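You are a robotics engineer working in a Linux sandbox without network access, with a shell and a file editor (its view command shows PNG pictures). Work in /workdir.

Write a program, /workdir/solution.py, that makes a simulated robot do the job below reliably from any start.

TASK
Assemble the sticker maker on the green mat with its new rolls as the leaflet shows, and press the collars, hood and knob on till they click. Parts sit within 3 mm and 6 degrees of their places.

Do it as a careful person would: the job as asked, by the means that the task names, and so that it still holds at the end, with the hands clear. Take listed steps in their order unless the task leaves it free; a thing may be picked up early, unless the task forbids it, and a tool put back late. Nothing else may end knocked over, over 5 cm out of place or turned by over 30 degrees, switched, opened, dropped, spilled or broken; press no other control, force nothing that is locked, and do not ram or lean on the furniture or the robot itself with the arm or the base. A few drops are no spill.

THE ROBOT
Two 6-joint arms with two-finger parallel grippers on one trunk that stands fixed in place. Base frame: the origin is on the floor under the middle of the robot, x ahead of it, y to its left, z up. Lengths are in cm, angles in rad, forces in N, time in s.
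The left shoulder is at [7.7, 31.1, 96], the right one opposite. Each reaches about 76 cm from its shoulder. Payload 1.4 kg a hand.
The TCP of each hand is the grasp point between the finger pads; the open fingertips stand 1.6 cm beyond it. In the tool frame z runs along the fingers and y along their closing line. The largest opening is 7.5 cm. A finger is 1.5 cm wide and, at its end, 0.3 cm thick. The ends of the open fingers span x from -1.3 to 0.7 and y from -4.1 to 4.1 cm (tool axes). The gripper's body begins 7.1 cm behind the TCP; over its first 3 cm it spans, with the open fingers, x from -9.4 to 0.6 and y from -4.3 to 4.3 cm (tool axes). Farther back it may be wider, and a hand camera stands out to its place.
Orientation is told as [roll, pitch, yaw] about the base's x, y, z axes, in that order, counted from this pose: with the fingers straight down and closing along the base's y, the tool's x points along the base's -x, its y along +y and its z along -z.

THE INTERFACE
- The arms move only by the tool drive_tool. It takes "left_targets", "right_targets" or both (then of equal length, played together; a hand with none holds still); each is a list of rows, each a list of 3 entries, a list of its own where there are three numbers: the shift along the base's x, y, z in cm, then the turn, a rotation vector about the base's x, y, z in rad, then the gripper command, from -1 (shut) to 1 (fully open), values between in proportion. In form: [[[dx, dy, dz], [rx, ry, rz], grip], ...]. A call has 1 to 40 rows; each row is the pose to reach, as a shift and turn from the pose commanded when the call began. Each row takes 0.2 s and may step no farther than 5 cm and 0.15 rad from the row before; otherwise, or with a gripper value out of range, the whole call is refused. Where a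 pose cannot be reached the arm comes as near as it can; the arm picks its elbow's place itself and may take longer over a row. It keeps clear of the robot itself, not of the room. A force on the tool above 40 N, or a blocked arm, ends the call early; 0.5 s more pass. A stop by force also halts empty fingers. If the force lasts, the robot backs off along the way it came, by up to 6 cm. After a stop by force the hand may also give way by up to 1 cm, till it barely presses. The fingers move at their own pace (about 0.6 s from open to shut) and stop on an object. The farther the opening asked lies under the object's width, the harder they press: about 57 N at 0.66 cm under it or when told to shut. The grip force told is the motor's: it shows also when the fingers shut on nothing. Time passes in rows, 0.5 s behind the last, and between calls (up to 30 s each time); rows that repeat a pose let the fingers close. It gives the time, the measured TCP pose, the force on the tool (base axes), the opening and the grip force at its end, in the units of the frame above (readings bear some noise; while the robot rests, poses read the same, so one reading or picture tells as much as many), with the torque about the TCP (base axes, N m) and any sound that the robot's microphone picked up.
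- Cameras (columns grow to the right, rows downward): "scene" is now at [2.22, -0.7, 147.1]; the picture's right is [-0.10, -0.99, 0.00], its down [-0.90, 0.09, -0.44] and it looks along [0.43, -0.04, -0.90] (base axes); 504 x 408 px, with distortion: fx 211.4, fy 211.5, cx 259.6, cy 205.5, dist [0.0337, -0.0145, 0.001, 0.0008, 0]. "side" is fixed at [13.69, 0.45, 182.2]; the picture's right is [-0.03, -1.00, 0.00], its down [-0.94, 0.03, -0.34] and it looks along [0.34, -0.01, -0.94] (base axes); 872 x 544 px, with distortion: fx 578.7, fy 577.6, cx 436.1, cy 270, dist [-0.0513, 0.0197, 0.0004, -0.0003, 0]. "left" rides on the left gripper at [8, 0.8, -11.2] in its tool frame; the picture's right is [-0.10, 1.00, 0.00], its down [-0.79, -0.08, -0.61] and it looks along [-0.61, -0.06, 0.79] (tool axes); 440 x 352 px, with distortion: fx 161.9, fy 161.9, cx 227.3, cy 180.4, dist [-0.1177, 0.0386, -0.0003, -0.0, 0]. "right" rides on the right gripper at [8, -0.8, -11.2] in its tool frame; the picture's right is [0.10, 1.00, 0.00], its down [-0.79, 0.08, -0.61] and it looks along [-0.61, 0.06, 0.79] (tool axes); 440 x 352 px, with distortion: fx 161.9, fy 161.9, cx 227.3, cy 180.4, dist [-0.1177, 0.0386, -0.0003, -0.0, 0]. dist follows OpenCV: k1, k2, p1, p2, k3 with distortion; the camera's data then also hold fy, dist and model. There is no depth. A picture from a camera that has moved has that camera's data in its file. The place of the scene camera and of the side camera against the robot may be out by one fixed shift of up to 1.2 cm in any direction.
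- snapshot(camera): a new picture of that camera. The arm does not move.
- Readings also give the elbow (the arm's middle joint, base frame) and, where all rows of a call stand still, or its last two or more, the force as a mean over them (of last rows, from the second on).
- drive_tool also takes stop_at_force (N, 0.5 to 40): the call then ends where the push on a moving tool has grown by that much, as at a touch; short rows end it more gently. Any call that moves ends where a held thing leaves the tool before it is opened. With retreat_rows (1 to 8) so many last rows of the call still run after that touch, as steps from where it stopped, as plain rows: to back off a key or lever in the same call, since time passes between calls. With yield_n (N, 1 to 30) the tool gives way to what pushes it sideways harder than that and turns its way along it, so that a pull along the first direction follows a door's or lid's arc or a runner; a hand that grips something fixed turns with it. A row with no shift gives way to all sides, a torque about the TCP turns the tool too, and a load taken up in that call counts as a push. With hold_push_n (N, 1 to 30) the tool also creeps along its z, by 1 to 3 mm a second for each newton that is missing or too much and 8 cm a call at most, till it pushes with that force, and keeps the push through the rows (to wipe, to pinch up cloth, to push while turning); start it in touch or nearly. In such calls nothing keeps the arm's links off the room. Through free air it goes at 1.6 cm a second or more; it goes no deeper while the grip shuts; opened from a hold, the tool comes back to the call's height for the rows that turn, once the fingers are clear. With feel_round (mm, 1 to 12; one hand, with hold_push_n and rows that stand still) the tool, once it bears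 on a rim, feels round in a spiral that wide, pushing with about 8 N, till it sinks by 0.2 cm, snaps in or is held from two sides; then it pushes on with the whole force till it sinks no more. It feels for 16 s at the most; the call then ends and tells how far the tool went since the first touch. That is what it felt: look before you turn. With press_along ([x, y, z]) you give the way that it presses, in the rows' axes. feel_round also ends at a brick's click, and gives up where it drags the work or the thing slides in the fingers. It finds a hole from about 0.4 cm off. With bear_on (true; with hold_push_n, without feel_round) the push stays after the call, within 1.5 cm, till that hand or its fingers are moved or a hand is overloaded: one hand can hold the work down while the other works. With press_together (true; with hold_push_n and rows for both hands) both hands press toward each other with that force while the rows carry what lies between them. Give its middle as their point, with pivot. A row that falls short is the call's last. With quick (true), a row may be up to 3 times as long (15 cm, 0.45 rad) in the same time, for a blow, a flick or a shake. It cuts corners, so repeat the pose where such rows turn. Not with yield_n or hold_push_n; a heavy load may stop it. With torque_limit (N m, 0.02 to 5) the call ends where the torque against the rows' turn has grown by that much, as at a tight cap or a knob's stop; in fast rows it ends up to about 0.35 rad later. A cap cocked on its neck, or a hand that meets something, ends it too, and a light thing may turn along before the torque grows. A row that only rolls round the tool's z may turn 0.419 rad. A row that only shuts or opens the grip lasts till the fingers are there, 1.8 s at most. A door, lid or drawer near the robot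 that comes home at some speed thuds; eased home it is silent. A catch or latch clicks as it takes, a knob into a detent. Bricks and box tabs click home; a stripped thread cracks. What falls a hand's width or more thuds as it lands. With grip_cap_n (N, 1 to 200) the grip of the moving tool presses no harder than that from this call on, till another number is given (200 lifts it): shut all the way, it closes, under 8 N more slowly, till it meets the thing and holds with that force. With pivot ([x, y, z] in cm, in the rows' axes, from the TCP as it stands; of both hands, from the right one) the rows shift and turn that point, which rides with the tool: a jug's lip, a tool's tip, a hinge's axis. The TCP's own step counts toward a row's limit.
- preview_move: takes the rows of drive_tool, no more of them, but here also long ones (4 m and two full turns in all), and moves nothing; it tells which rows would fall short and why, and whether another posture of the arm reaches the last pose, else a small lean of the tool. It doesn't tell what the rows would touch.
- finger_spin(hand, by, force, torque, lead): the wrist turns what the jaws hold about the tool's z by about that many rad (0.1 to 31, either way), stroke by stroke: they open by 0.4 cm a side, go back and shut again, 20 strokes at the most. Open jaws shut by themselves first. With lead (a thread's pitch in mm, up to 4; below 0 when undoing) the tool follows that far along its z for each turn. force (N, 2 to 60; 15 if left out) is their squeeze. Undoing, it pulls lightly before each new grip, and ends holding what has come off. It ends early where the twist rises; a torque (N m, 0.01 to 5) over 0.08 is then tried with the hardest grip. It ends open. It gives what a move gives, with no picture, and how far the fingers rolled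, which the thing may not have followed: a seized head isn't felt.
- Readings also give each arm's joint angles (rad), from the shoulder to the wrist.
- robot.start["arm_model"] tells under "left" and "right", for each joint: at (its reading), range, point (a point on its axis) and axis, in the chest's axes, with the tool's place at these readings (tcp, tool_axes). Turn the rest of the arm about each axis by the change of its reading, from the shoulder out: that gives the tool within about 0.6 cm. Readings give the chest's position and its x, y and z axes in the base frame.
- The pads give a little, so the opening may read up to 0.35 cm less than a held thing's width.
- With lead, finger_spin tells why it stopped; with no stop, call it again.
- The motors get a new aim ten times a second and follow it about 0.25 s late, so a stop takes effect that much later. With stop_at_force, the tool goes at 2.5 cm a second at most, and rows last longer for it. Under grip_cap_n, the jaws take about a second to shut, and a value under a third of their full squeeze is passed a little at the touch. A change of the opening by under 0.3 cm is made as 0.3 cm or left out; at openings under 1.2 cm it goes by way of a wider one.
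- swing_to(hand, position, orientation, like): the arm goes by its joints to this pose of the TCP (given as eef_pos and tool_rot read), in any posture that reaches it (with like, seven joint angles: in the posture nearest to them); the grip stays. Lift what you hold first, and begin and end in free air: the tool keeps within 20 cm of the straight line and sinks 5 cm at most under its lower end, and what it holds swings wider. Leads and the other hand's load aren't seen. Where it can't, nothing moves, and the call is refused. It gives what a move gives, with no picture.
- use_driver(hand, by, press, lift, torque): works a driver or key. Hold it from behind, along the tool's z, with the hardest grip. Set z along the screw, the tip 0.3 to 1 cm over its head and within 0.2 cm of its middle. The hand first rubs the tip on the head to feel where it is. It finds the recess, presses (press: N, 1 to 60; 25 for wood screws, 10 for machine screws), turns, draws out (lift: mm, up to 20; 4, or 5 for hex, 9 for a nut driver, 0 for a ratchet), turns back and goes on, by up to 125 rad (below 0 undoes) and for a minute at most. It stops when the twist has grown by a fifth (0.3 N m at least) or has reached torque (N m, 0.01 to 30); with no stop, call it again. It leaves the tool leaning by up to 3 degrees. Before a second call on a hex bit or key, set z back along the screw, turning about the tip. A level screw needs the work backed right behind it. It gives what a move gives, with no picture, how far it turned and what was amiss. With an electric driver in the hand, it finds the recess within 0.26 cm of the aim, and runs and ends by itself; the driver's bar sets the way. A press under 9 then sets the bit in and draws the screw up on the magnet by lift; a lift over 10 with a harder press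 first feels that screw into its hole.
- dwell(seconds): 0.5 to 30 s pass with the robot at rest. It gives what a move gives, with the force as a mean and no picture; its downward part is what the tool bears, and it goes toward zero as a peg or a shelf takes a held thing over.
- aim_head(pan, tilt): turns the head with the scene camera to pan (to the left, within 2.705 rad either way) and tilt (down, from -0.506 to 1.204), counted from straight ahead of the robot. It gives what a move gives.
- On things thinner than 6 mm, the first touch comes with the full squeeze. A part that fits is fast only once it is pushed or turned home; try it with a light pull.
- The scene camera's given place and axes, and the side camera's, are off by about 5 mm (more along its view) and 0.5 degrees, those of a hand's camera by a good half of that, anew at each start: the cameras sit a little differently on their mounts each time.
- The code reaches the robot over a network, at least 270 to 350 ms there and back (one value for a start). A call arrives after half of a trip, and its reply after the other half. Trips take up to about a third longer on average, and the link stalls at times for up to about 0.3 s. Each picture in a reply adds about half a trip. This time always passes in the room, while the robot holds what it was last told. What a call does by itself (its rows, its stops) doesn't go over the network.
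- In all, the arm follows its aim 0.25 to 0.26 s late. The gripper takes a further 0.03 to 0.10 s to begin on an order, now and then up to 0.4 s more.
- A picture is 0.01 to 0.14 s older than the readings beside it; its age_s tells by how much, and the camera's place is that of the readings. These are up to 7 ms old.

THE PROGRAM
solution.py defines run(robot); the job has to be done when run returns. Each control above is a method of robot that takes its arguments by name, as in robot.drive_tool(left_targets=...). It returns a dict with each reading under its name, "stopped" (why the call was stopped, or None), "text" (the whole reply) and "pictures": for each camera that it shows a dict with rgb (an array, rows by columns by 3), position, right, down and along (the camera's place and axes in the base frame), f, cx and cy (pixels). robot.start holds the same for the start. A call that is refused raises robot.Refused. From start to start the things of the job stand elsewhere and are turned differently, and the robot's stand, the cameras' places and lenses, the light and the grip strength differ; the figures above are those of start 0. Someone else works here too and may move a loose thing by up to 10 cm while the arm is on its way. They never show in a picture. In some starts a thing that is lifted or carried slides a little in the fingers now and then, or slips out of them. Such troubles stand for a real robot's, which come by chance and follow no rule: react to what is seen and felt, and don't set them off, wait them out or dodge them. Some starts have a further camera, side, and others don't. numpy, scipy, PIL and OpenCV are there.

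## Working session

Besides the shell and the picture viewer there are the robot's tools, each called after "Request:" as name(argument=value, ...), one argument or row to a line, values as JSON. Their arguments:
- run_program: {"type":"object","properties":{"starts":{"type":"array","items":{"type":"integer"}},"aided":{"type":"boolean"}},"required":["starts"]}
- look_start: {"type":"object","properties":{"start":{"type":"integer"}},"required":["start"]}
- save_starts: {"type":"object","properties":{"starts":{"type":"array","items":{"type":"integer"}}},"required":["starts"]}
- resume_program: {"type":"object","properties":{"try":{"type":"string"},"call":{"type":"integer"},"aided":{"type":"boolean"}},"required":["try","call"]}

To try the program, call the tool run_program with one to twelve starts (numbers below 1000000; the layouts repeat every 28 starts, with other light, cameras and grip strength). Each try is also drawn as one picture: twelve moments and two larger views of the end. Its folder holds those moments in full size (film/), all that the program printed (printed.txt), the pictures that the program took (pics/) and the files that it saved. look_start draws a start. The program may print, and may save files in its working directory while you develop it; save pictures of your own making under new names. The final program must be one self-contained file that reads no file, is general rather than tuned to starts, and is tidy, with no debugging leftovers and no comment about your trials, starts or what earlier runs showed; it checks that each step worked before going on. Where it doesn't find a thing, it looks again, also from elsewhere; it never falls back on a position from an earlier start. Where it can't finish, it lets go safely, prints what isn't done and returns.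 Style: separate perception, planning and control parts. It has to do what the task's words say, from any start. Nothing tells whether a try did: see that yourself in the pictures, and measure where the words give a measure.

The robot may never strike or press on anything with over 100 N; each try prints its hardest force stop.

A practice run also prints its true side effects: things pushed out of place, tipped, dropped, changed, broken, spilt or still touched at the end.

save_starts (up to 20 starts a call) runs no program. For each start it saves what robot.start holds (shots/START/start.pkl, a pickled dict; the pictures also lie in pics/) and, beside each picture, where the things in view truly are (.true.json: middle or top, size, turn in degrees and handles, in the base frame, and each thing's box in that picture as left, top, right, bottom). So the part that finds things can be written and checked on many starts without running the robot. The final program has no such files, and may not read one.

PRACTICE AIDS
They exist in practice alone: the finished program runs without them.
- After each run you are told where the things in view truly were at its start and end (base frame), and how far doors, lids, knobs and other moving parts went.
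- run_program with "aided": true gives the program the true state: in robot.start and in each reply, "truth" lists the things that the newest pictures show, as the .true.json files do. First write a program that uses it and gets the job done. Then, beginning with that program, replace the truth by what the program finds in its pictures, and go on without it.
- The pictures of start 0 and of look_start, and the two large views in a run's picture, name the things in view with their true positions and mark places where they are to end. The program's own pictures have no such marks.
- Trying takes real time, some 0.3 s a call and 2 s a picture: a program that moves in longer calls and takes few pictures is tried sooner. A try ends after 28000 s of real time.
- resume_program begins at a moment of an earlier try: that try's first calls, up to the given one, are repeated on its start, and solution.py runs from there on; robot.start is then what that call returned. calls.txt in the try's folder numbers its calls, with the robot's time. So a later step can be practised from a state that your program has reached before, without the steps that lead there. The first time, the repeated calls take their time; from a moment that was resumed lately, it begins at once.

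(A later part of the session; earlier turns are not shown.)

View /workdir/tmp/a.png

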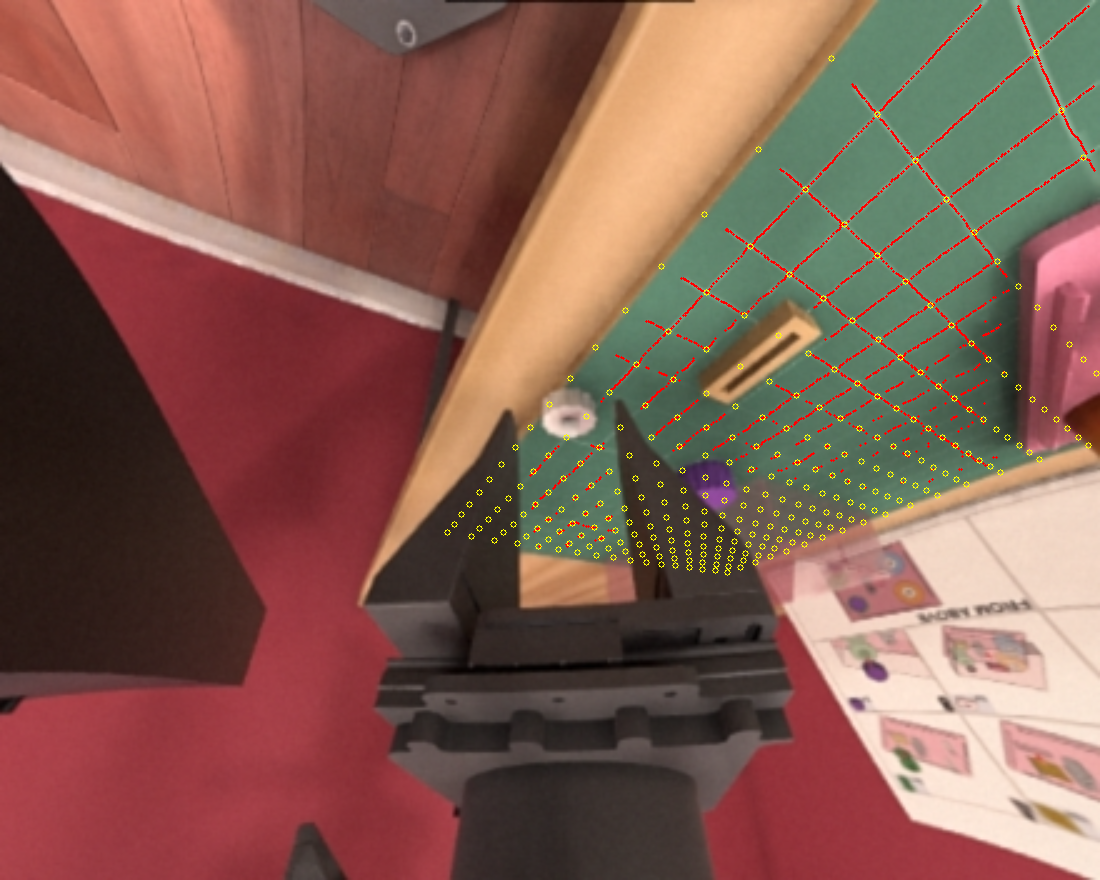

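```bash
cd /workdir; wc -l src/*; cat src/00_head.py src/10_geometry.py src/20_camera.py
```

```text
   15 src/00_head.py
  161 src/10_geometry.py
  292 src/20_camera.py
  200 src/30_shapes.py
  320 src/40_finding.py
  303 src/50_planning.py
  207 src/60_arm.py
  480 src/70_skills.py
 1978 total
"""Assembles the sticker maker on the green mat, in the order of its leaflet.

Lengths are in cm and angles in rad. The world frame is the mat's: its origin is the middle of
the mat's top, x points away from the robot, y to the robot's left and z up. The mat's printed
grid tells where a hand's camera truly is, which the readings of the soft arms do not.
"""
from collections import namedtuple
from copy import copy
from functools import lru_cache
from itertools import product

import cv2
import numpy as np
from scipy.spatial.transform import Rotation


# =============================================================================================
# Geometry
# =============================================================================================

UP = np.array([0., 0., 1.])
FINGERS_DOWN = np.diag([-1., 1., -1.])


def rotation(vector):
    return Rotation.from_rotvec(np.array(vector, float)).as_matrix()


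def rotvec(matrix):
    return Rotation.from_matrix(matrix).as_rotvec()


def about(axis, angle):
    """Rotation matrix (or a stack of them) about the x, y or z axis, given as 0, 1 or 2."""
    angle = np.asarray(angle, float)
    i, j = (axis + 1) % 3, (axis + 2) % 3
    out = np.zeros(angle.shape + (3, 3))
    out[..., axis, axis] = 1
    out[..., i, i] = out[..., j, j] = np.cos(angle)
    out[..., j, i] = np.sin(angle)
    out[..., i, j] = -np.sin(angle)
    return out


def pose(turn=np.eye(3), place=(0, 0, 0)):
    turn, place = np.asarray(turn, float), np.asarray(place, float)
    out = np.zeros(np.broadcast_shapes(turn.shape[:-2], place.shape[:-1]) + (4, 4))
    out[..., :3, :3], out[..., :3, 3], out[..., 3, 3] = turn, place, 1
    return out


def flat_pose(x, y, z=0., yaw=0.):
    return pose(about(2, yaw), (x, y, z))


def inverse(frame):
    turn = np.swapaxes(frame[..., :3, :3], -1, -2)
    return pose(turn, -(turn @ frame[..., :3, 3:])[..., 0])


def apply(frame, points):
    """The points moved by a pose, or by each of a stack of poses."""
    points = np.asarray(points, float)
    place = frame[..., None, :3, 3] if points.ndim > 1 else frame[..., :3, 3]
    return points @ np.swapaxes(frame[..., :3, :3], -1, -2) + place


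def shifted(frame, shift):
    return pose(frame[..., :3, :3], frame[..., :3, 3] + shift)


def twisted(frame, twist):
    """The frame moved by a shift and a turn about its own origin, both along the outer axes."""
    return pose(rotation(twist[3:]) @ frame[:3, :3], frame[:3, 3] + twist[:3])


def twist_between(start, goal):
    return np.r_[goal[:3, 3] - start[:3, 3], rotvec(goal[:3, :3] @ start[:3, :3].T)]


def length(vectors):
    return np.linalg.norm(vectors, axis=-1)


def unit(vectors):
    return vectors / np.maximum(length(vectors), 1e-9)[..., None]


def turn_onto(start, goal):
    """The least rotation that takes one direction onto another."""
    axis = np.cross(start, goal)
    return rotation(unit(axis) * np.arctan2(length(axis), np.dot(start, goal)))


def tilt_of(frame):
    return np.arccos(np.clip(frame[..., 2, 2], -1, 1))


def yaw_of(frame):
    return np.arctan2(frame[..., 1, 0], frame[..., 0, 0])


def wrapped(angle, period=2 * np.pi):
    return (angle + period / 2) % period - period / 2


def tool_turn(yaw, pitch=0., roll=0.):
    """Tool axes. With pitch the fingers point ahead along the yaw; roll tips the closing line."""
    return about(2, yaw) @ about(1, -np.asarray(pitch)) @ about(0, roll) @ FINGERS_DOWN


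# ---- The arm's links, in the robot's base frame ----

SIDES = {'left': 1, 'right': -1}
JOINT_LOW = np.array([-2.583, -1.536, 0.24, -1.536, 0.035, -2.059])
JOINT_HIGH = np.array([3.019, 2.059, 3.054, 1.536, 3.107, 2.059])
SHOULDER_OUT, UPPER_ARM, WRIST_DROP = 2., 26.4, 7.4
FOREARM = np.array([24.5, 0., 6.])
WRIST_TO_TCP = np.array([-4.4, 0., -16.63])


def shoulder(side):
    return np.array([6., 30. * side, 96.])


def forward(q, side):
    """The tool's pose for six joint angles (or a stack of them)."""
    q = np.moveaxis(np.asarray(q, float), -1, 0)
    turn = about(2, -side * q[0])
    place = shoulder(side) + turn[..., 0] * SHOULDER_OUT
    turn = turn @ about(1, q[1])
    place = place + turn[..., 2] * UPPER_ARM
    turn = turn @ about(1, q[2] - np.pi / 2)
    place = place + turn @ FOREARM
    turn = turn @ about(1, q[3] - np.pi / 2)
    place = place - turn[..., 2] * WRIST_DROP
    turn = turn @ about(0, side * (q[4] - np.pi / 2)) @ about(2, side * q[5])
    return pose(turn @ FINGERS_DOWN, place + turn @ WRIST_TO_TCP)


def joints_for(tool, side):
    """Joint angles for a tool pose (or a stack); out of reach, the elbow is beyond its limit."""
    turn = tool[..., :3, :3] @ FINGERS_DOWN
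    wrist = tool[..., :3, 3] - turn @ WRIST_TO_TCP - shoulder(side)
    bearing = np.arctan2(wrist[..., 1], wrist[..., 0])
    local = about(2, -bearing) @ turn
    lean = np.arctan2(local[..., 0, 2], local[..., 2, 2])
    swing = -np.arcsin(np.clip(local[..., 1, 2], -1, 1))
    spin = np.arctan2(local[..., 1, 0], local[..., 1, 1])
    out = np.hypot(wrist[..., 0], wrist[..., 1]) - SHOULDER_OUT + WRIST_DROP * np.sin(lean)
    up = wrist[..., 2] + WRIST_DROP * np.cos(lean)
    fore = length(FOREARM)
    cosine = (out ** 2 + up ** 2 - UPPER_ARM ** 2 - fore ** 2) / (2 * UPPER_ARM * fore)
    bend = np.arccos(np.clip(cosine, -1, 1))
    lift = np.arctan2(out, up) - np.arctan2(fore * np.sin(bend), UPPER_ARM + fore * np.cos(bend))
    elbow = bend + np.arctan2(FOREARM[2], FOREARM[0])
    return np.stack([-side * bearing, lift, elbow - np.maximum(cosine - 1, 0),
                     lean - lift - elbow + np.pi, side * swing + np.pi / 2, side * spin], -1)


def joint_margin(q):
    """How far the joints are from their limits; a nearly straight elbow counts for less."""
    room = np.minimum(q - JOINT_LOW, JOINT_HIGH - q)
    room[..., 2] *= 0.3
    return room.min(-1)


def within_limits(q):
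    return np.clip(q, JOINT_LOW + .02, JOINT_HIGH - .02)


def jacobian(q, side):
    here, moved = forward(q, side), forward(q + 1e-5 * np.eye(6), side)
    turns = rotvec(moved[:, :3, :3] @ here[:3, :3].T)
    return np.c_[moved[:, :3, 3] - here[:3, 3], turns].T / 1e-5


# =============================================================================================
# Perception: cameras
# =============================================================================================

MAT_HALF = np.array([16., 33.])
MAT_THICKNESS = 0.9
MAT_HEIGHT = 74.9
GRID_STEP = 2.
GRID_ORIGIN = np.array([0., 1.])
FULL_OPENING = 7.5

# A finger's outline as its own camera sees it (tool frame, y outward from the pad).
FINGER_BACK = np.array([[.72, .243, 1.22], [.69, .435, .32], [.66, .596, -.48],
                        [.66, .746, -1.28], [.66, 1.298, -2.58], [.64, 1.865, -3.88]])
FINGER_SLANT = np.array([[-.726, .012, 1.12], [-1.663, .016, .12], [-2.685, .079, -1.08],
                         [-3.642, .153, -2.08], [-4.575, .225, -3.08]])
FINGER_TIP = np.array([.564, .13, 1.6])
# Cross sections of a finger: z, least x, greatest x, thickness.
FINGER_SECTIONS = np.array([[1.6, -.45, .6, .2], [.3, -1.5, .7, .45], [-1.3, -2.9, .7, .78],
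                            [-3.1, -4.7, .7, 1.6], [-4.3, -7., .7, 2.1], [-5., -9.5, .7, 2.4],
                            [-6.6, -9.7, .8, 2.6]])


def sample(image, uv):
    """Bilinear samples of a float image."""
    x = np.clip(uv[..., 0], 0, image.shape[1] - 1.001)
    y = np.clip(uv[..., 1], 0, image.shape[0] - 1.001)
    i, j = y.astype(int), x.astype(int)
    a, b = y - i, x - j
    if image.ndim == 3:
        a, b = a[..., None], b[..., None]
    return ((image[i, j] * (1 - b) + image[i, j + 1] * b) * (1 - a)
            + (image[i + 1, j] * (1 - b) + image[i + 1, j + 1] * b) * a)


def profiles(image, uv, normals, reach):
    """The image's change along each normal, at half-pixel offsets up to the reach."""
    offsets = np.arange(-reach - 1, reach + 1.01, .5)
    line = uv[:, None] + normals[:, None] * offsets[:, None]
    along = .6 * (normals[:, ::-1] * [1, -1])[:, None]
    values = (sample(image, line - along) + sample(image, line) + sample(image, line + along)) / 3
    return offsets[1:-1], values[:, 2:] - values[:, :-2]


def best_peaks(offsets, strength, preference=1.):
    """Sub-pixel place and height of the best local maximum in each row."""
    middle = strength[:, 1:-1]
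    is_peak = (middle >= strength[:, :-2]) & (middle > strength[:, 2:]) & (middle > 0)
    k = np.argmax(middle * is_peak * preference, 1) + 1
    rows = np.arange(len(k))
    a, b, c = strength[rows, k - 1], strength[rows, k], strength[rows, k + 1]
    fine = np.clip(.25 * (a - c) / np.minimum(a - 2 * b + c, -1e-6), -.5, .5)
    return offsets[k] + fine, b * is_peak.any(1)


class View:
    """A picture, its lens and the pose of its camera."""

    def __init__(self, picture):
        self.rgb = np.ascontiguousarray(picture['rgb'], np.uint8)
        self.height, self.width = self.rgb.shape[:2]
        self.focal = np.array([picture['f'], picture.get('fy', picture['f'])], float)
        self.centre = np.array([picture['cx'], picture['cy']], float)
        self.dist = np.array(picture.get('dist', np.zeros(5)), float)
        u, _, v = np.linalg.svd(np.array([picture[k] for k in ('right', 'down', 'along')]).T)
        self.told = pose(u @ v, picture['position'])
        self.frame = self.told
        self.blocked = np.zeros((self.height, self.width), bool)
        self.on_grid = False

    @property
    def eye(self):
        return self.frame[:3, 3]

    def project(self, points, frame=None):
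        frame = self.frame if frame is None else frame
        local = (points - frame[:3, 3]) @ frame[:3, :3]
        depth = np.maximum(local[..., 2], 1e-2)
        x, y = local[..., 0] / depth, local[..., 1] / depth
        r2 = np.minimum(x * x + y * y, 6.)
        k1, k2, p1, p2, k3 = self.dist
        gain = 1 + r2 * (k1 + r2 * (k2 + r2 * k3))
        bent = np.stack([x * gain + 2 * p1 * x * y + p2 * (r2 + 2 * x * x),
                         y * gain + p1 * (r2 + 2 * y * y) + 2 * p2 * x * y], -1)
        return bent * self.focal + self.centre

    def rays(self, uv):
        """Directions of pixels in the camera's own frame."""
        lens = np.array([[self.focal[0], 0, self.centre[0]], [0, self.focal[1], self.centre[1]],
                         [0, 0, 1]])
        flat = cv2.undistortPointsIter(np.asarray(uv, float).reshape(-1, 1, 2), lens, self.dist,
                                       None, None, (3, 30, 1e-7))[:, 0]
        return np.c_[flat, np.ones(len(flat))]

    def on_plane(self, uv, z):
        rays = self.rays(uv) @ self.frame[:3, :3].T
        return self.eye + rays * ((z - self.eye[2]) / np.minimum(rays[:, 2], -1e-3))[:, None]

    def shows(self, uv, border=4):
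        """Which pixels lie in the picture and are not covered by the hand."""
        inside = (uv >= border).all(-1) & (uv < [self.width - border, self.height - border]).all(-1)
        spots = np.where(inside[..., None], uv + .5, 0).astype(int)
        return inside & ~self.blocked[spots[..., 1], spots[..., 0]]

    def block_hand(self, mount, opening):
        """Marks the pixels that the camera's own gripper covers."""
        mask = np.zeros(self.blocked.shape, np.uint8)
        solids = [[(x, y, z) for x in (-9., .9) for y in (-4.3, 0, 4.3) for z in (-6.5, -8.5)]]
        for sign in (-1, 1):
            for pair in zip(FINGER_SECTIONS[:-1], FINGER_SECTIONS[1:]):
                solids.append([(x, sign * (opening / 2 + y), z) for z, low, high, thick in pair
                               for x in (low, high) for y in (0, thick)])
        for solid in solids:
            uv = np.clip(self.project(np.array(solid), mount), -2000, 2000)
            cv2.fillConvexPoly(mask, cv2.convexHull(np.round(uv).astype(np.int32)), 1)
        mask[int(self.project(np.array([1., 0, -7.5]), mount)[1]):, 80:-80] = 1
        self.blocked = cv2.dilate(mask, np.ones((3, 3), np.uint8)) > 0


def finger_outline(opening):
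    """Points on both fingers' outlines, with the outline's direction and its outward side."""
    rows = [np.r_[FINGER_TIP, 0, 1, 0, 0, 0, 1]] * 3
    for line, outward in ((FINGER_BACK, 1), (FINGER_SLANT, -1)):
        for a, b in zip(line[:-1], line[1:]):
            rows += [np.r_[a + (b - a) * t, b - a, 0, outward, 0] for t in (.17, .5, .83)]
    rows = np.array(rows).reshape(-1, 3, 3)
    rows[:, 0, 1] += opening / 2
    return np.swapaxes(np.r_[rows, rows * [1, -1, 1]], 0, 1)


def fit_mount(told, views, opening):
    """The camera's true pose on its gripper, from the dark outline of the open fingers."""
    points, tangents, outward = finger_outline(opening)
    images = [np.log(view.rgb.astype(np.float32).mean(2) + 40) for view in views]
    lens, prior, twist = views[0], np.diag([10.] * 3 + [4e4] * 3), np.zeros(6)
    for reach in (12, 9, 6, 4, 3, 2, 2, 2):
        mount = twisted(told, twist)
        uv = lens.project(points, mount)
        normals = unit(lens.project(points + .01 * tangents, mount) - uv)[:, ::-1] * [1, -1]
        normals *= np.sign(((lens.project(points + .01 * outward, mount) - uv) * normals).sum(1))[:, None]
        slopes = [profiles(image, uv, normals, reach) for image in images]
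        miss, height = best_peaks(slopes[0][0], np.mean([slope for _, slope in slopes], 0))
        jac = np.array([((lens.project(points, twisted(told, twist + 1e-5 * e)) - uv) * normals).sum(1)
                        for e in np.eye(6)]).T / 1e-5
        weight = 10 * np.clip(height / .15, 0, 1) / (1 + (miss / (.3 * reach)) ** 2)
        twist += np.linalg.solve(jac.T @ (jac * weight[:, None]) + prior,
                                 jac.T @ (weight * miss) - prior @ twist)
    return twisted(told, twist), np.median(abs(miss))


# ---- The mat and its grid ----

def mat_and_wood(rgb):
    """Masks of the mat's green and of the table's wood."""
    r, g, b = np.moveaxis(rgb.astype(np.float32) + 4, -1, 0)
    green = (g > 1.12 * r) & (g > 1.03 * b) & (b > .88 * r) & (b > .66 * g)
    wood = (r > 1.15 * g) & (r < 1.65 * g) & (g > 1.15 * b) & (g < 1.7 * b) & (r > 70)
    return green, wood


def find_mat(view):
    """The mat's pose in the robot's base frame and how green it is, from an overview picture."""
    cell = .25
    xs, ys = np.arange(0, 100, cell), np.arange(-80, 80, cell)
    cells = np.stack(np.meshgrid(xs, ys, [MAT_HEIGHT], indexing='ij'), -1)[:, :, 0]
    green, wood = mat_and_wood(cv2.medianBlur(view.rgb, 3))
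    evidence = green.astype(np.float32) - wood
    inner, outer = (tuple(int(2 * (half + rim) / cell) + 1 for half in MAT_HALF[::-1]) for rim in (0, 2))
    best = None
    for yaw in np.radians(np.arange(-12, 12.1, .5)):
        uv = view.project(cells @ about(2, yaw).T, view.told).astype(np.float32)
        flat = cv2.remap(evidence, uv[..., 0], uv[..., 1], cv2.INTER_LINEAR)
        inside = cv2.boxFilter(flat, -1, inner, normalize=False, borderType=cv2.BORDER_CONSTANT)
        score = 2 * inside - cv2.boxFilter(flat, -1, outer, normalize=False, borderType=cv2.BORDER_CONSTANT)
        at = np.unravel_index(np.argmax(score), score.shape)
        if best is None or score[at] > best[0]:
            best = score[at], pose(about(2, yaw), about(2, yaw) @ cells[at]), inside[at] / np.prod(inner)
    return best[1:]


def grid_ridges(view):
    """Sub-pixel points on the mat's pale lines, with each line's normal and strength."""
    green = mat_and_wood(cv2.medianBlur(view.rgb, 7))[0] & ~view.blocked
    green = cv2.erode(green.astype(np.uint8), np.ones((5, 5), np.uint8), borderValue=0) > 0
    light = cv2.GaussianBlur(np.log(view.rgb.astype(np.float32).mean(2) + 10), (0, 0), .9)
    gx, gy = (cv2.Sobel(light, cv2.CV_32F, i, 1 - i, ksize=1) / 2 for i in (1, 0))
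    xx, yy = (cv2.Sobel(light, cv2.CV_32F, i, 2 - i, ksize=1) for i in (2, 0))
    xy = cv2.Sobel(light, cv2.CV_32F, 1, 1, ksize=3) / 4
    angle = .5 * np.arctan2(cv2.GaussianBlur(-2 * xy, (0, 0), 1.5), cv2.GaussianBlur(yy - xx, (0, 0), 1.5))
    nx, ny = np.cos(angle), np.sin(angle)
    bend = xx * nx * nx + 2 * xy * nx * ny + yy * ny * ny
    offset = -(gx * nx + gy * ny) / np.minimum(bend, -1e-6)
    sharpest = (xx + yy) / 2 - np.hypot((xx - yy) / 2, xy)
    ridge = green & (bend < -.02) & (bend < .8 * sharpest) & (abs(offset) * np.maximum(abs(nx), abs(ny)) < .55)
    rows, columns = np.nonzero(ridge)
    normals = np.c_[nx[ridge], ny[ridge]]
    return np.c_[columns, rows] + normals * offset[ridge][:, None], normals, -bend[ridge]


GridFit = namedtuple('GridFit', 'frame share count spread')


def lock_on_grid(frame, focal, rays, planes, weight, height_doubt):
    """Fits a camera pose to the grid's lines, starting with those in the thick of the view."""
    turn, eye, every = frame[:3, :3].copy(), frame[:3, 3].copy(), np.arange(len(rays))
    normal = planes @ turn.T
    along = (abs(normal[:, 1]) < abs(normal[:, 0])).astype(int)
    across = 1 - along
    out = rays @ turn.T
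    usable = (out[:, 2] < -.25 * length(out)) & (abs(normal[every, along]) < .25)
    if usable.sum() < 40:
        return GridFit(frame, 0., 0, np.full(6, 9.))
    slope = out[:, :2] / np.maximum(-out[:, 2:], 1e-3)
    vote = weight * usable / (1 + (slope ** 2).sum(1))
    seed = slope[np.argmin(length(slope - np.average(slope, 0, vote)) + 1e3 * ~usable)]
    far = length(slope - seed) * eye[2]
    vote = vote * np.exp(-(far / 6) ** 2)
    heights = eye[2] + np.arange(-height_doubt, height_doubt, .1)
    waves = np.stack([np.exp(2j * np.pi / GRID_STEP * np.outer(heights, slope[across == k, k]))
                      @ vote[across == k] for k in (0, 1)], 1)
    best = np.argmax(abs(waves).sum(1))
    eye[2] = heights[best]
    eye[:2] += wrapped(GRID_ORIGIN - np.angle(waves[best]) * GRID_STEP / (2 * np.pi) - eye[:2], GRID_STEP)
    direction, prior, total = np.eye(3)[along], np.diag([0, 0, 1., 300, 300, 300]), np.zeros(6)
    for scale, radius in ((3, 5), (2, 6), (1.5, 8), (1, 11), (1, 15), (1, 22), (.7, 40), (.5, 99), (.4, 99), (.4, 99)):
        out = rays @ turn.T
        hit = (eye - out * (eye[2] / np.minimum(out[:, 2], -1e-3))[:, None])[every, across]
        line = np.zeros(rays.shape)
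        line[every, across] = hit - wrapped(hit - GRID_ORIGIN[across], GRID_STEP)
        plane = np.cross(line - eye, direction)
        size = length(plane)[:, None]
        miss = (plane / size * out).sum(1) * focal
        jac = np.c_[np.cross(out, direction), np.cross(out, plane)] / size * focal
        trust = weight * usable * (far < radius) / (1 + (miss / scale) ** 2) ** 2
        information = jac.T @ (jac * trust[:, None]) + 1e-3 * np.eye(6)
        step = np.linalg.solve(information + prior, -jac.T @ (trust * miss) - prior @ total)
        total += step
        eye, turn = eye + step[:3], rotation(step[3:]) @ turn
    count = int(((abs(miss) < .7) & usable).sum())
    return GridFit(pose(turn, eye), count / usable.sum(), count, .3 * np.sqrt(np.diag(np.linalg.inv(information))))


def cell_costs(view, frame, shifts):
    """How badly the mat's edges in the picture go with each shift of the camera by whole cells."""
    rows, columns = (a.ravel() for a in np.mgrid[2:view.height:4, 2:view.width:4])
    green, wood = (mask[rows, columns] for mask in mat_and_wood(cv2.medianBlur(view.rgb, 3)))
    out = view.rays(np.c_[columns, rows]) @ frame[:3, :3].T
    steep = (out[:, 2] < -.25 * length(out)) & ~view.blocked[rows, columns]
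    hits = frame[:2, 3] - out[:, :2] * (frame[2, 3] / np.minimum(out[:, 2:], -1e-3))
    beyond = (abs(hits + shifts[:, None]) - MAT_HALF).max(-1)
    wrong = green & (beyond > .5) & (beyond < 5) | wood & (beyond < -.5) & (beyond > -5)
    return .3 * (wrong & steep).sum(1)


def register_on_grid(view, doubt):
    """The camera's pose from the grid, given a guess in view.frame that is off by about doubt.

    Returns the fit and by how much its grid cell beats the next best one, or None.
    """
    uv, normals, strength = grid_ridges(view)
    if len(uv) < 80:
        return None
    rays = view.rays(uv)
    planes = unit(np.cross(rays, view.rays(uv + normals[:, ::-1] * [1, -1])))
    weight = np.minimum(strength, .1) * 10
    guess = turn = view.frame[:3, :3]
    for scale in (.2, .12, .08, .06, .05, .05):
        normal = planes @ turn.T
        direction = np.eye(3)[(abs(normal[:, 1]) < abs(normal[:, 0])).astype(int)]
        miss, jac = (normal * direction).sum(1), np.cross(normal, direction)
        trust = weight / (1 + (miss / scale) ** 2) ** 2
        turn = rotation(np.linalg.solve(jac.T @ (jac * trust[:, None]) + .01 * np.eye(3), -jac.T @ (trust * miss))) @ turn
    lever = np.array([0, 0, 12.])
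    anchor = apply(view.frame, lever)
    starts = [turn, guess] + [about(axis, angle) @ turn for axis in (0, 1) for angle in (-.04, .04)]
    best = None
    for start in starts:
        fit = lock_on_grid(pose(start, anchor - start @ lever), view.focal[0], rays, planes, weight,
                           min(.5 + 2 * doubt, 3.))
        if best is None or fit.share > best.share:
            best = fit
        if best.share > .88:
            break
    if best.share < .7 or best.count < 70:
        return None
    off = apply(best.frame, lever)[:2] - anchor[:2]
    shifts = GRID_STEP * (np.mgrid[-2:3, -2:3].reshape(2, -1).T - np.round(off / GRID_STEP))
    costs = cell_costs(view, best.frame, shifts) + .5 * (length(off + shifts) / doubt) ** 2
    first, second = np.argsort(costs)[:2]
    return best._replace(frame=shifted(best.frame, np.r_[shifts[first], 0])), costs[second] - costs[first]
```

```bash
cd /workdir; cat src/30_shapes.py
```

```text
# =============================================================================================
# Perception: the shapes of the parts, and fitting them to edges in the pictures
# =============================================================================================

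# Upright solids in a part's own frame, whose origin is the middle of its underside.
# A cylinder or box of no height is only a line on a face, such as the rim of a hole.
Cylinder = namedtuple('Cylinder', 'x y radius low high')
Box = namedtuple('Box', 'x y half_x half_y low high')

PLATE_TOP = 1.
ROLLER_PINS = [Cylinder(1.2, y, .29, PLATE_TOP, 4.23) for y in (1.05, -1.05)]
SPINDLES = [Cylinder(-5.02, y, .6, PLATE_TOP, 4.85) for y in (3.3, -3.3)]
SPINDLE_STUBS = [Cylinder(s.x, s.y, .38, s.high, 5.7) for s in SPINDLES]
SPOOL_PIN = Cylinder(5.5, 3.4, .39, PLATE_TOP, 3.43)
SLOT_BLOCK = Box(5.6, -1.6, 2.1, .56, PLATE_TOP, 2.08)
SLOT = Box(5.6, -1.6, 1.73, .23, 2.08, 2.08)
RAILS = ([Box(0, y, 7., .16, PLATE_TOP, 1.7) for y in (6.45, -6.45)]
         + [Box(x, 0, .16, 5., PLATE_TOP, 1.7) for x in (8.45, -8.45)])
HOOD_SHELL = Box(0, 0, 9., 7., 0, 5.3)
HOOD_BAR = Box(0, 0, 1.93, .63, 5.3, 7.2)
HOOD_RING = [Cylinder(SPOOL_PIN.x, SPOOL_PIN.y, radius, 5.33, 5.33) for radius in (.81, 1.13)]
HOLDER = Box(0, 0, 2.3, .8, 0, .97)
HOLDER_POSE = flat_pose(-10.5, -6., yaw=np.pi / 2)
SPOOL_FLANGE = Cylinder(0, 0, 2.1, 4.1, 5.)
SPOOL_NECK = Cylinder(0, 0, .69, 5., 5.5)
SPOOL_STUB = Cylinder(0, 0, .39, 5.5, 6.5)


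def bored(radius, height, *rims):
    return [Cylinder(0, 0, radius, 0, height)] + [Cylinder(0, 0, r, height, height) for r in rims]


SHAPES = {
    'base': [Box(0, 0, 9., 7., 0, PLATE_TOP), SPOOL_PIN, SLOT_BLOCK, SLOT, *ROLLER_PINS, *SPINDLES,
             *SPINDLE_STUBS, *RAILS],
    'roller': bored(1., 3.8, .3),
    'guide': [Box(0, 0, 1.7, .19, 0, 4.)],
    'spool': [Cylinder(0, 0, 2.1, 0, .3), Cylinder(0, 0, 1.19, .3, 4.1), SPOOL_FLANGE, SPOOL_NECK,
              SPOOL_STUB],
    'adhesive roll': bored(2.5, 3.8, .62),
    'backing roll': bored(2.5, 3.8, .62),
    'collar': bored(1.18, .95, .36),
    'hood': [HOOD_SHELL, HOOD_BAR, *HOOD_RING],
    'knob': bored(1.66, 1.8),
}


def volume_points(shape, step, inset=0.):
    """Points all through a shape and on its faces, which lie by the inset within the true ones."""
    clouds = []
    for solid in shape:
        half = np.array([solid[2], solid[-3], (solid.high - solid.low) / 2])
        if half[2] == 0:
            continue
        half = np.maximum(half - inset, .02)
        axes = [np.linspace(-1, 1, max(int(np.ceil(2 * h / step)) + 1, 3 if k < 2 else 2)) for k, h in enumerate(half)]
        cloud = np.stack(np.meshgrid(*axes), -1).reshape(-1, 3)
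        if isinstance(solid, Cylinder):
            cloud[:, :2] = unit(cloud[:, :2]) * abs(cloud[:, :2]).max(1)[:, None]
        clouds.append(cloud * half + [solid.x, solid.y, (solid.low + solid.high) / 2])
    return np.vstack(clouds) if clouds else np.zeros((0, 3))


def distance(points, things, most=3.):
    """Signed distance from points to the nearest of the things, given as (shape, pose), up to most."""
    flat = points.reshape(-1, 3)
    nearest = np.array(np.broadcast_to(most, points.shape[:-1]), float).ravel()
    for shape, frame in things:
        solids = [solid for solid in shape if solid.high > solid.low]
        reach = np.max([(abs(s.x) + s[2], abs(s.y) + s[-3], max(s.high, -s.low)) for s in solids], 0)
        local = (flat - frame[:3, 3]) @ frame[:3, :3]
        beyond = abs(local) - reach
        near = np.flatnonzero((beyond[:, 0] < nearest) & (beyond[:, 1] < nearest) & (beyond[:, 2] < nearest))
        x, y, z = local[near].T
        for solid in solids:
            above = np.maximum(z - solid.high, solid.low - z)
            if isinstance(solid, Cylinder):
                beside = np.hypot(x - solid.x, y - solid.y) - solid.radius
            else:
                beside = outside(abs(x - solid.x) - solid.half_x, abs(y - solid.y) - solid.half_y)
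            nearest[near] = np.minimum(nearest[near], outside(beside, above))
    return nearest.reshape(points.shape[:-1])


def outside(a, b):
    """Signed distance to a corner, from the signed distances to its two faces."""
    return np.hypot(np.maximum(a, 0), np.maximum(b, 0)) + np.minimum(np.maximum(a, b), 0)


def edge_points(shape, eye, step):
    """Points on a shape's edges and outline as seen from the eye, and the edges' directions."""
    points, directions = [], []

    def add_line(start, end):
        count = int(length(end - start) / step)
        points.append(start + np.outer((np.arange(count) + .5) / max(count, 1), end - start))
        directions.append(np.tile(unit(end - start), (count, 1)))

    for solid in shape:
        foot, rise = np.array([solid.x, solid.y, solid.low]), UP * (solid.high - solid.low)
        if isinstance(solid, Cylinder):
            angles = np.linspace(0, 2 * np.pi, max(8, int(2 * np.pi * solid.radius / step)), endpoint=False)
            spokes = about(2, angles)
            for z in {solid.low, solid.high}:
                points.append(spokes[..., 0] * solid.radius + [solid.x, solid.y, z])
                directions.append(spokes[..., 1])
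            sight = eye - foot
            spread = np.arccos(min(solid.radius / max(length(sight[:2]), 1e-6), 1))
            for angle in np.arctan2(sight[1], sight[0]) + np.array([-spread, spread]):
                start = foot + about(2, angle)[:, 0] * solid.radius
                add_line(start, start + rise)
        else:
            corners = foot + np.array([[1, 1, 0], [1, -1, 0], [-1, -1, 0], [-1, 1, 0]]) * [solid.half_x, solid.half_y, 0]
            for start, end in zip(corners, np.roll(corners, 1, 0)):
                add_line(start, start + rise)
                for z in {0, rise[2]}:
                    add_line(start + UP * z, end + UP * z)
    return np.vstack(points), np.vstack(directions)


def hides(shape, points, eye, inset=.03):
    """Which points lie behind the shape as seen from the eye, all in the shape's frame."""
    far = length(eye - points)
    way = (eye - points) / far[:, None]
    way = np.where(abs(way) < 1e-9, 1e-9, way)
    hidden = np.zeros(len(points), bool)
    for solid in shape:
        if solid.high == solid.low:
            continue
        span = (np.array([solid.low + inset, solid.high - inset]) - points[:, 2:]) / way[:, 2:]
        enter, leave, offset = span.min(1), span.max(1), points[:, :2] - solid[:2]
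        if isinstance(solid, Cylinder):
            a, b = (way[:, :2] ** 2).sum(1), (offset * way[:, :2]).sum(1)
            root = b * b - a * ((offset ** 2).sum(1) - (solid.radius - inset) ** 2)
            half = np.sqrt(np.maximum(root, 0))
            enter = np.maximum(enter, (-b - half) / a)
            leave = np.where(root > 0, np.minimum(leave, (-b + half) / a), -1)
        else:
            for k in (0, 1):
                span = (np.array([-1, 1]) * (solid[2 + k] - inset) - offset[:, k:k + 1]) / way[:, k:k + 1]
                enter, leave = np.maximum(enter, span.min(1)), np.minimum(leave, span.max(1))
        hidden |= (leave > np.maximum(enter, 0)) & (enter < far)
    return hidden


def covered(points, eye, others, inset=-.1):
    """Which points are hidden by any of the other things, given as (shape, pose)."""
    hidden = np.zeros(len(points), bool)
    for shape, frame in others:
        back = inverse(frame)
        hidden |= hides(shape, apply(back, points), apply(back, eye), inset)
    return hidden


Fit = namedtuple('Fit', 'frame support count spread')
ON_MAT = np.array([1., 1., .01, .002, .002, .3])
ANY_POSE = np.array([1., 1., 1., .4, .4, .3])


def fit_edges(shape, frame, views, doubt=ON_MAT, others=(), reaches=(3, 2, 1.5, 1.5), step=.25):
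    """Refines a pose so that the shape's edges lie on edges in the views.

    The doubt tells how far the pose may shift and turn. The support is the share of the
    visible edge points that lie on an edge in the end.
    """
    start, prior = frame, np.diag(1 / np.asarray(doubt) ** 2)
    for reach in reaches:
        jacs, misses, weights = [], [], []
        for view in views:
            eye = apply(inverse(frame), view.eye)
            local, along = edge_points(shape, eye, step)
            world = apply(frame, local)
            uv = view.project(world)
            seen = view.shows(uv) & ((world - view.eye) @ view.frame[:3, 2] > 3)
            seen[seen] = ~hides(shape, local[seen], eye) & ~covered(world[seen], view.eye, others)
            if seen.sum() < 4:
                continue
            world, uv = world[seen], uv[seen]
            tangents = (view.project(world + .02 * along[seen] @ frame[:3, :3].T) - uv) / .02
            normals = unit(tangents)[:, ::-1] * [1, -1]
            offsets, change = profiles(view.rgb.astype(np.float32), uv, normals, reach)
            miss, height = best_peaks(offsets, length(change), np.exp(-.85 * (offsets[1:-1] / reach) ** 2))
            slope = np.array([((view.project(world + .01 * e) - uv) * normals).sum(1) for e in np.eye(3)]).T / .01
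            jacs.append(np.c_[slope, np.cross(world - frame[:3, 3], slope)])
            misses.append(miss)
            weights.append(np.c_[np.clip((height - 3) / 22, 0, 1), np.minimum(length(tangents) * step / 2, 1)])
        if not jacs:
            return Fit(frame, 0., 0, np.asarray(doubt, float))
        jac, miss, (clear, share) = np.vstack(jacs), np.concatenate(misses), np.vstack(weights).T
        twist, gone = np.zeros(6), twist_between(start, frame)
        for scale in (.6, .45, .3, .3, .3):
            left = miss - jac @ twist
            trust = 6 * clear * share / (1 + (left / (scale * reach)) ** 2)
            information = jac.T @ (jac * trust[:, None]) + prior
            twist = np.linalg.solve(information, jac.T @ (trust * miss) - prior @ gone)
        frame = twisted(frame, twist)
    support = np.average(np.sqrt(clear) * np.exp(-(left / .7) ** 2), weights=share)
    return Fit(frame, support, share.sum(), np.sqrt(np.diag(np.linalg.inv(information))))
```

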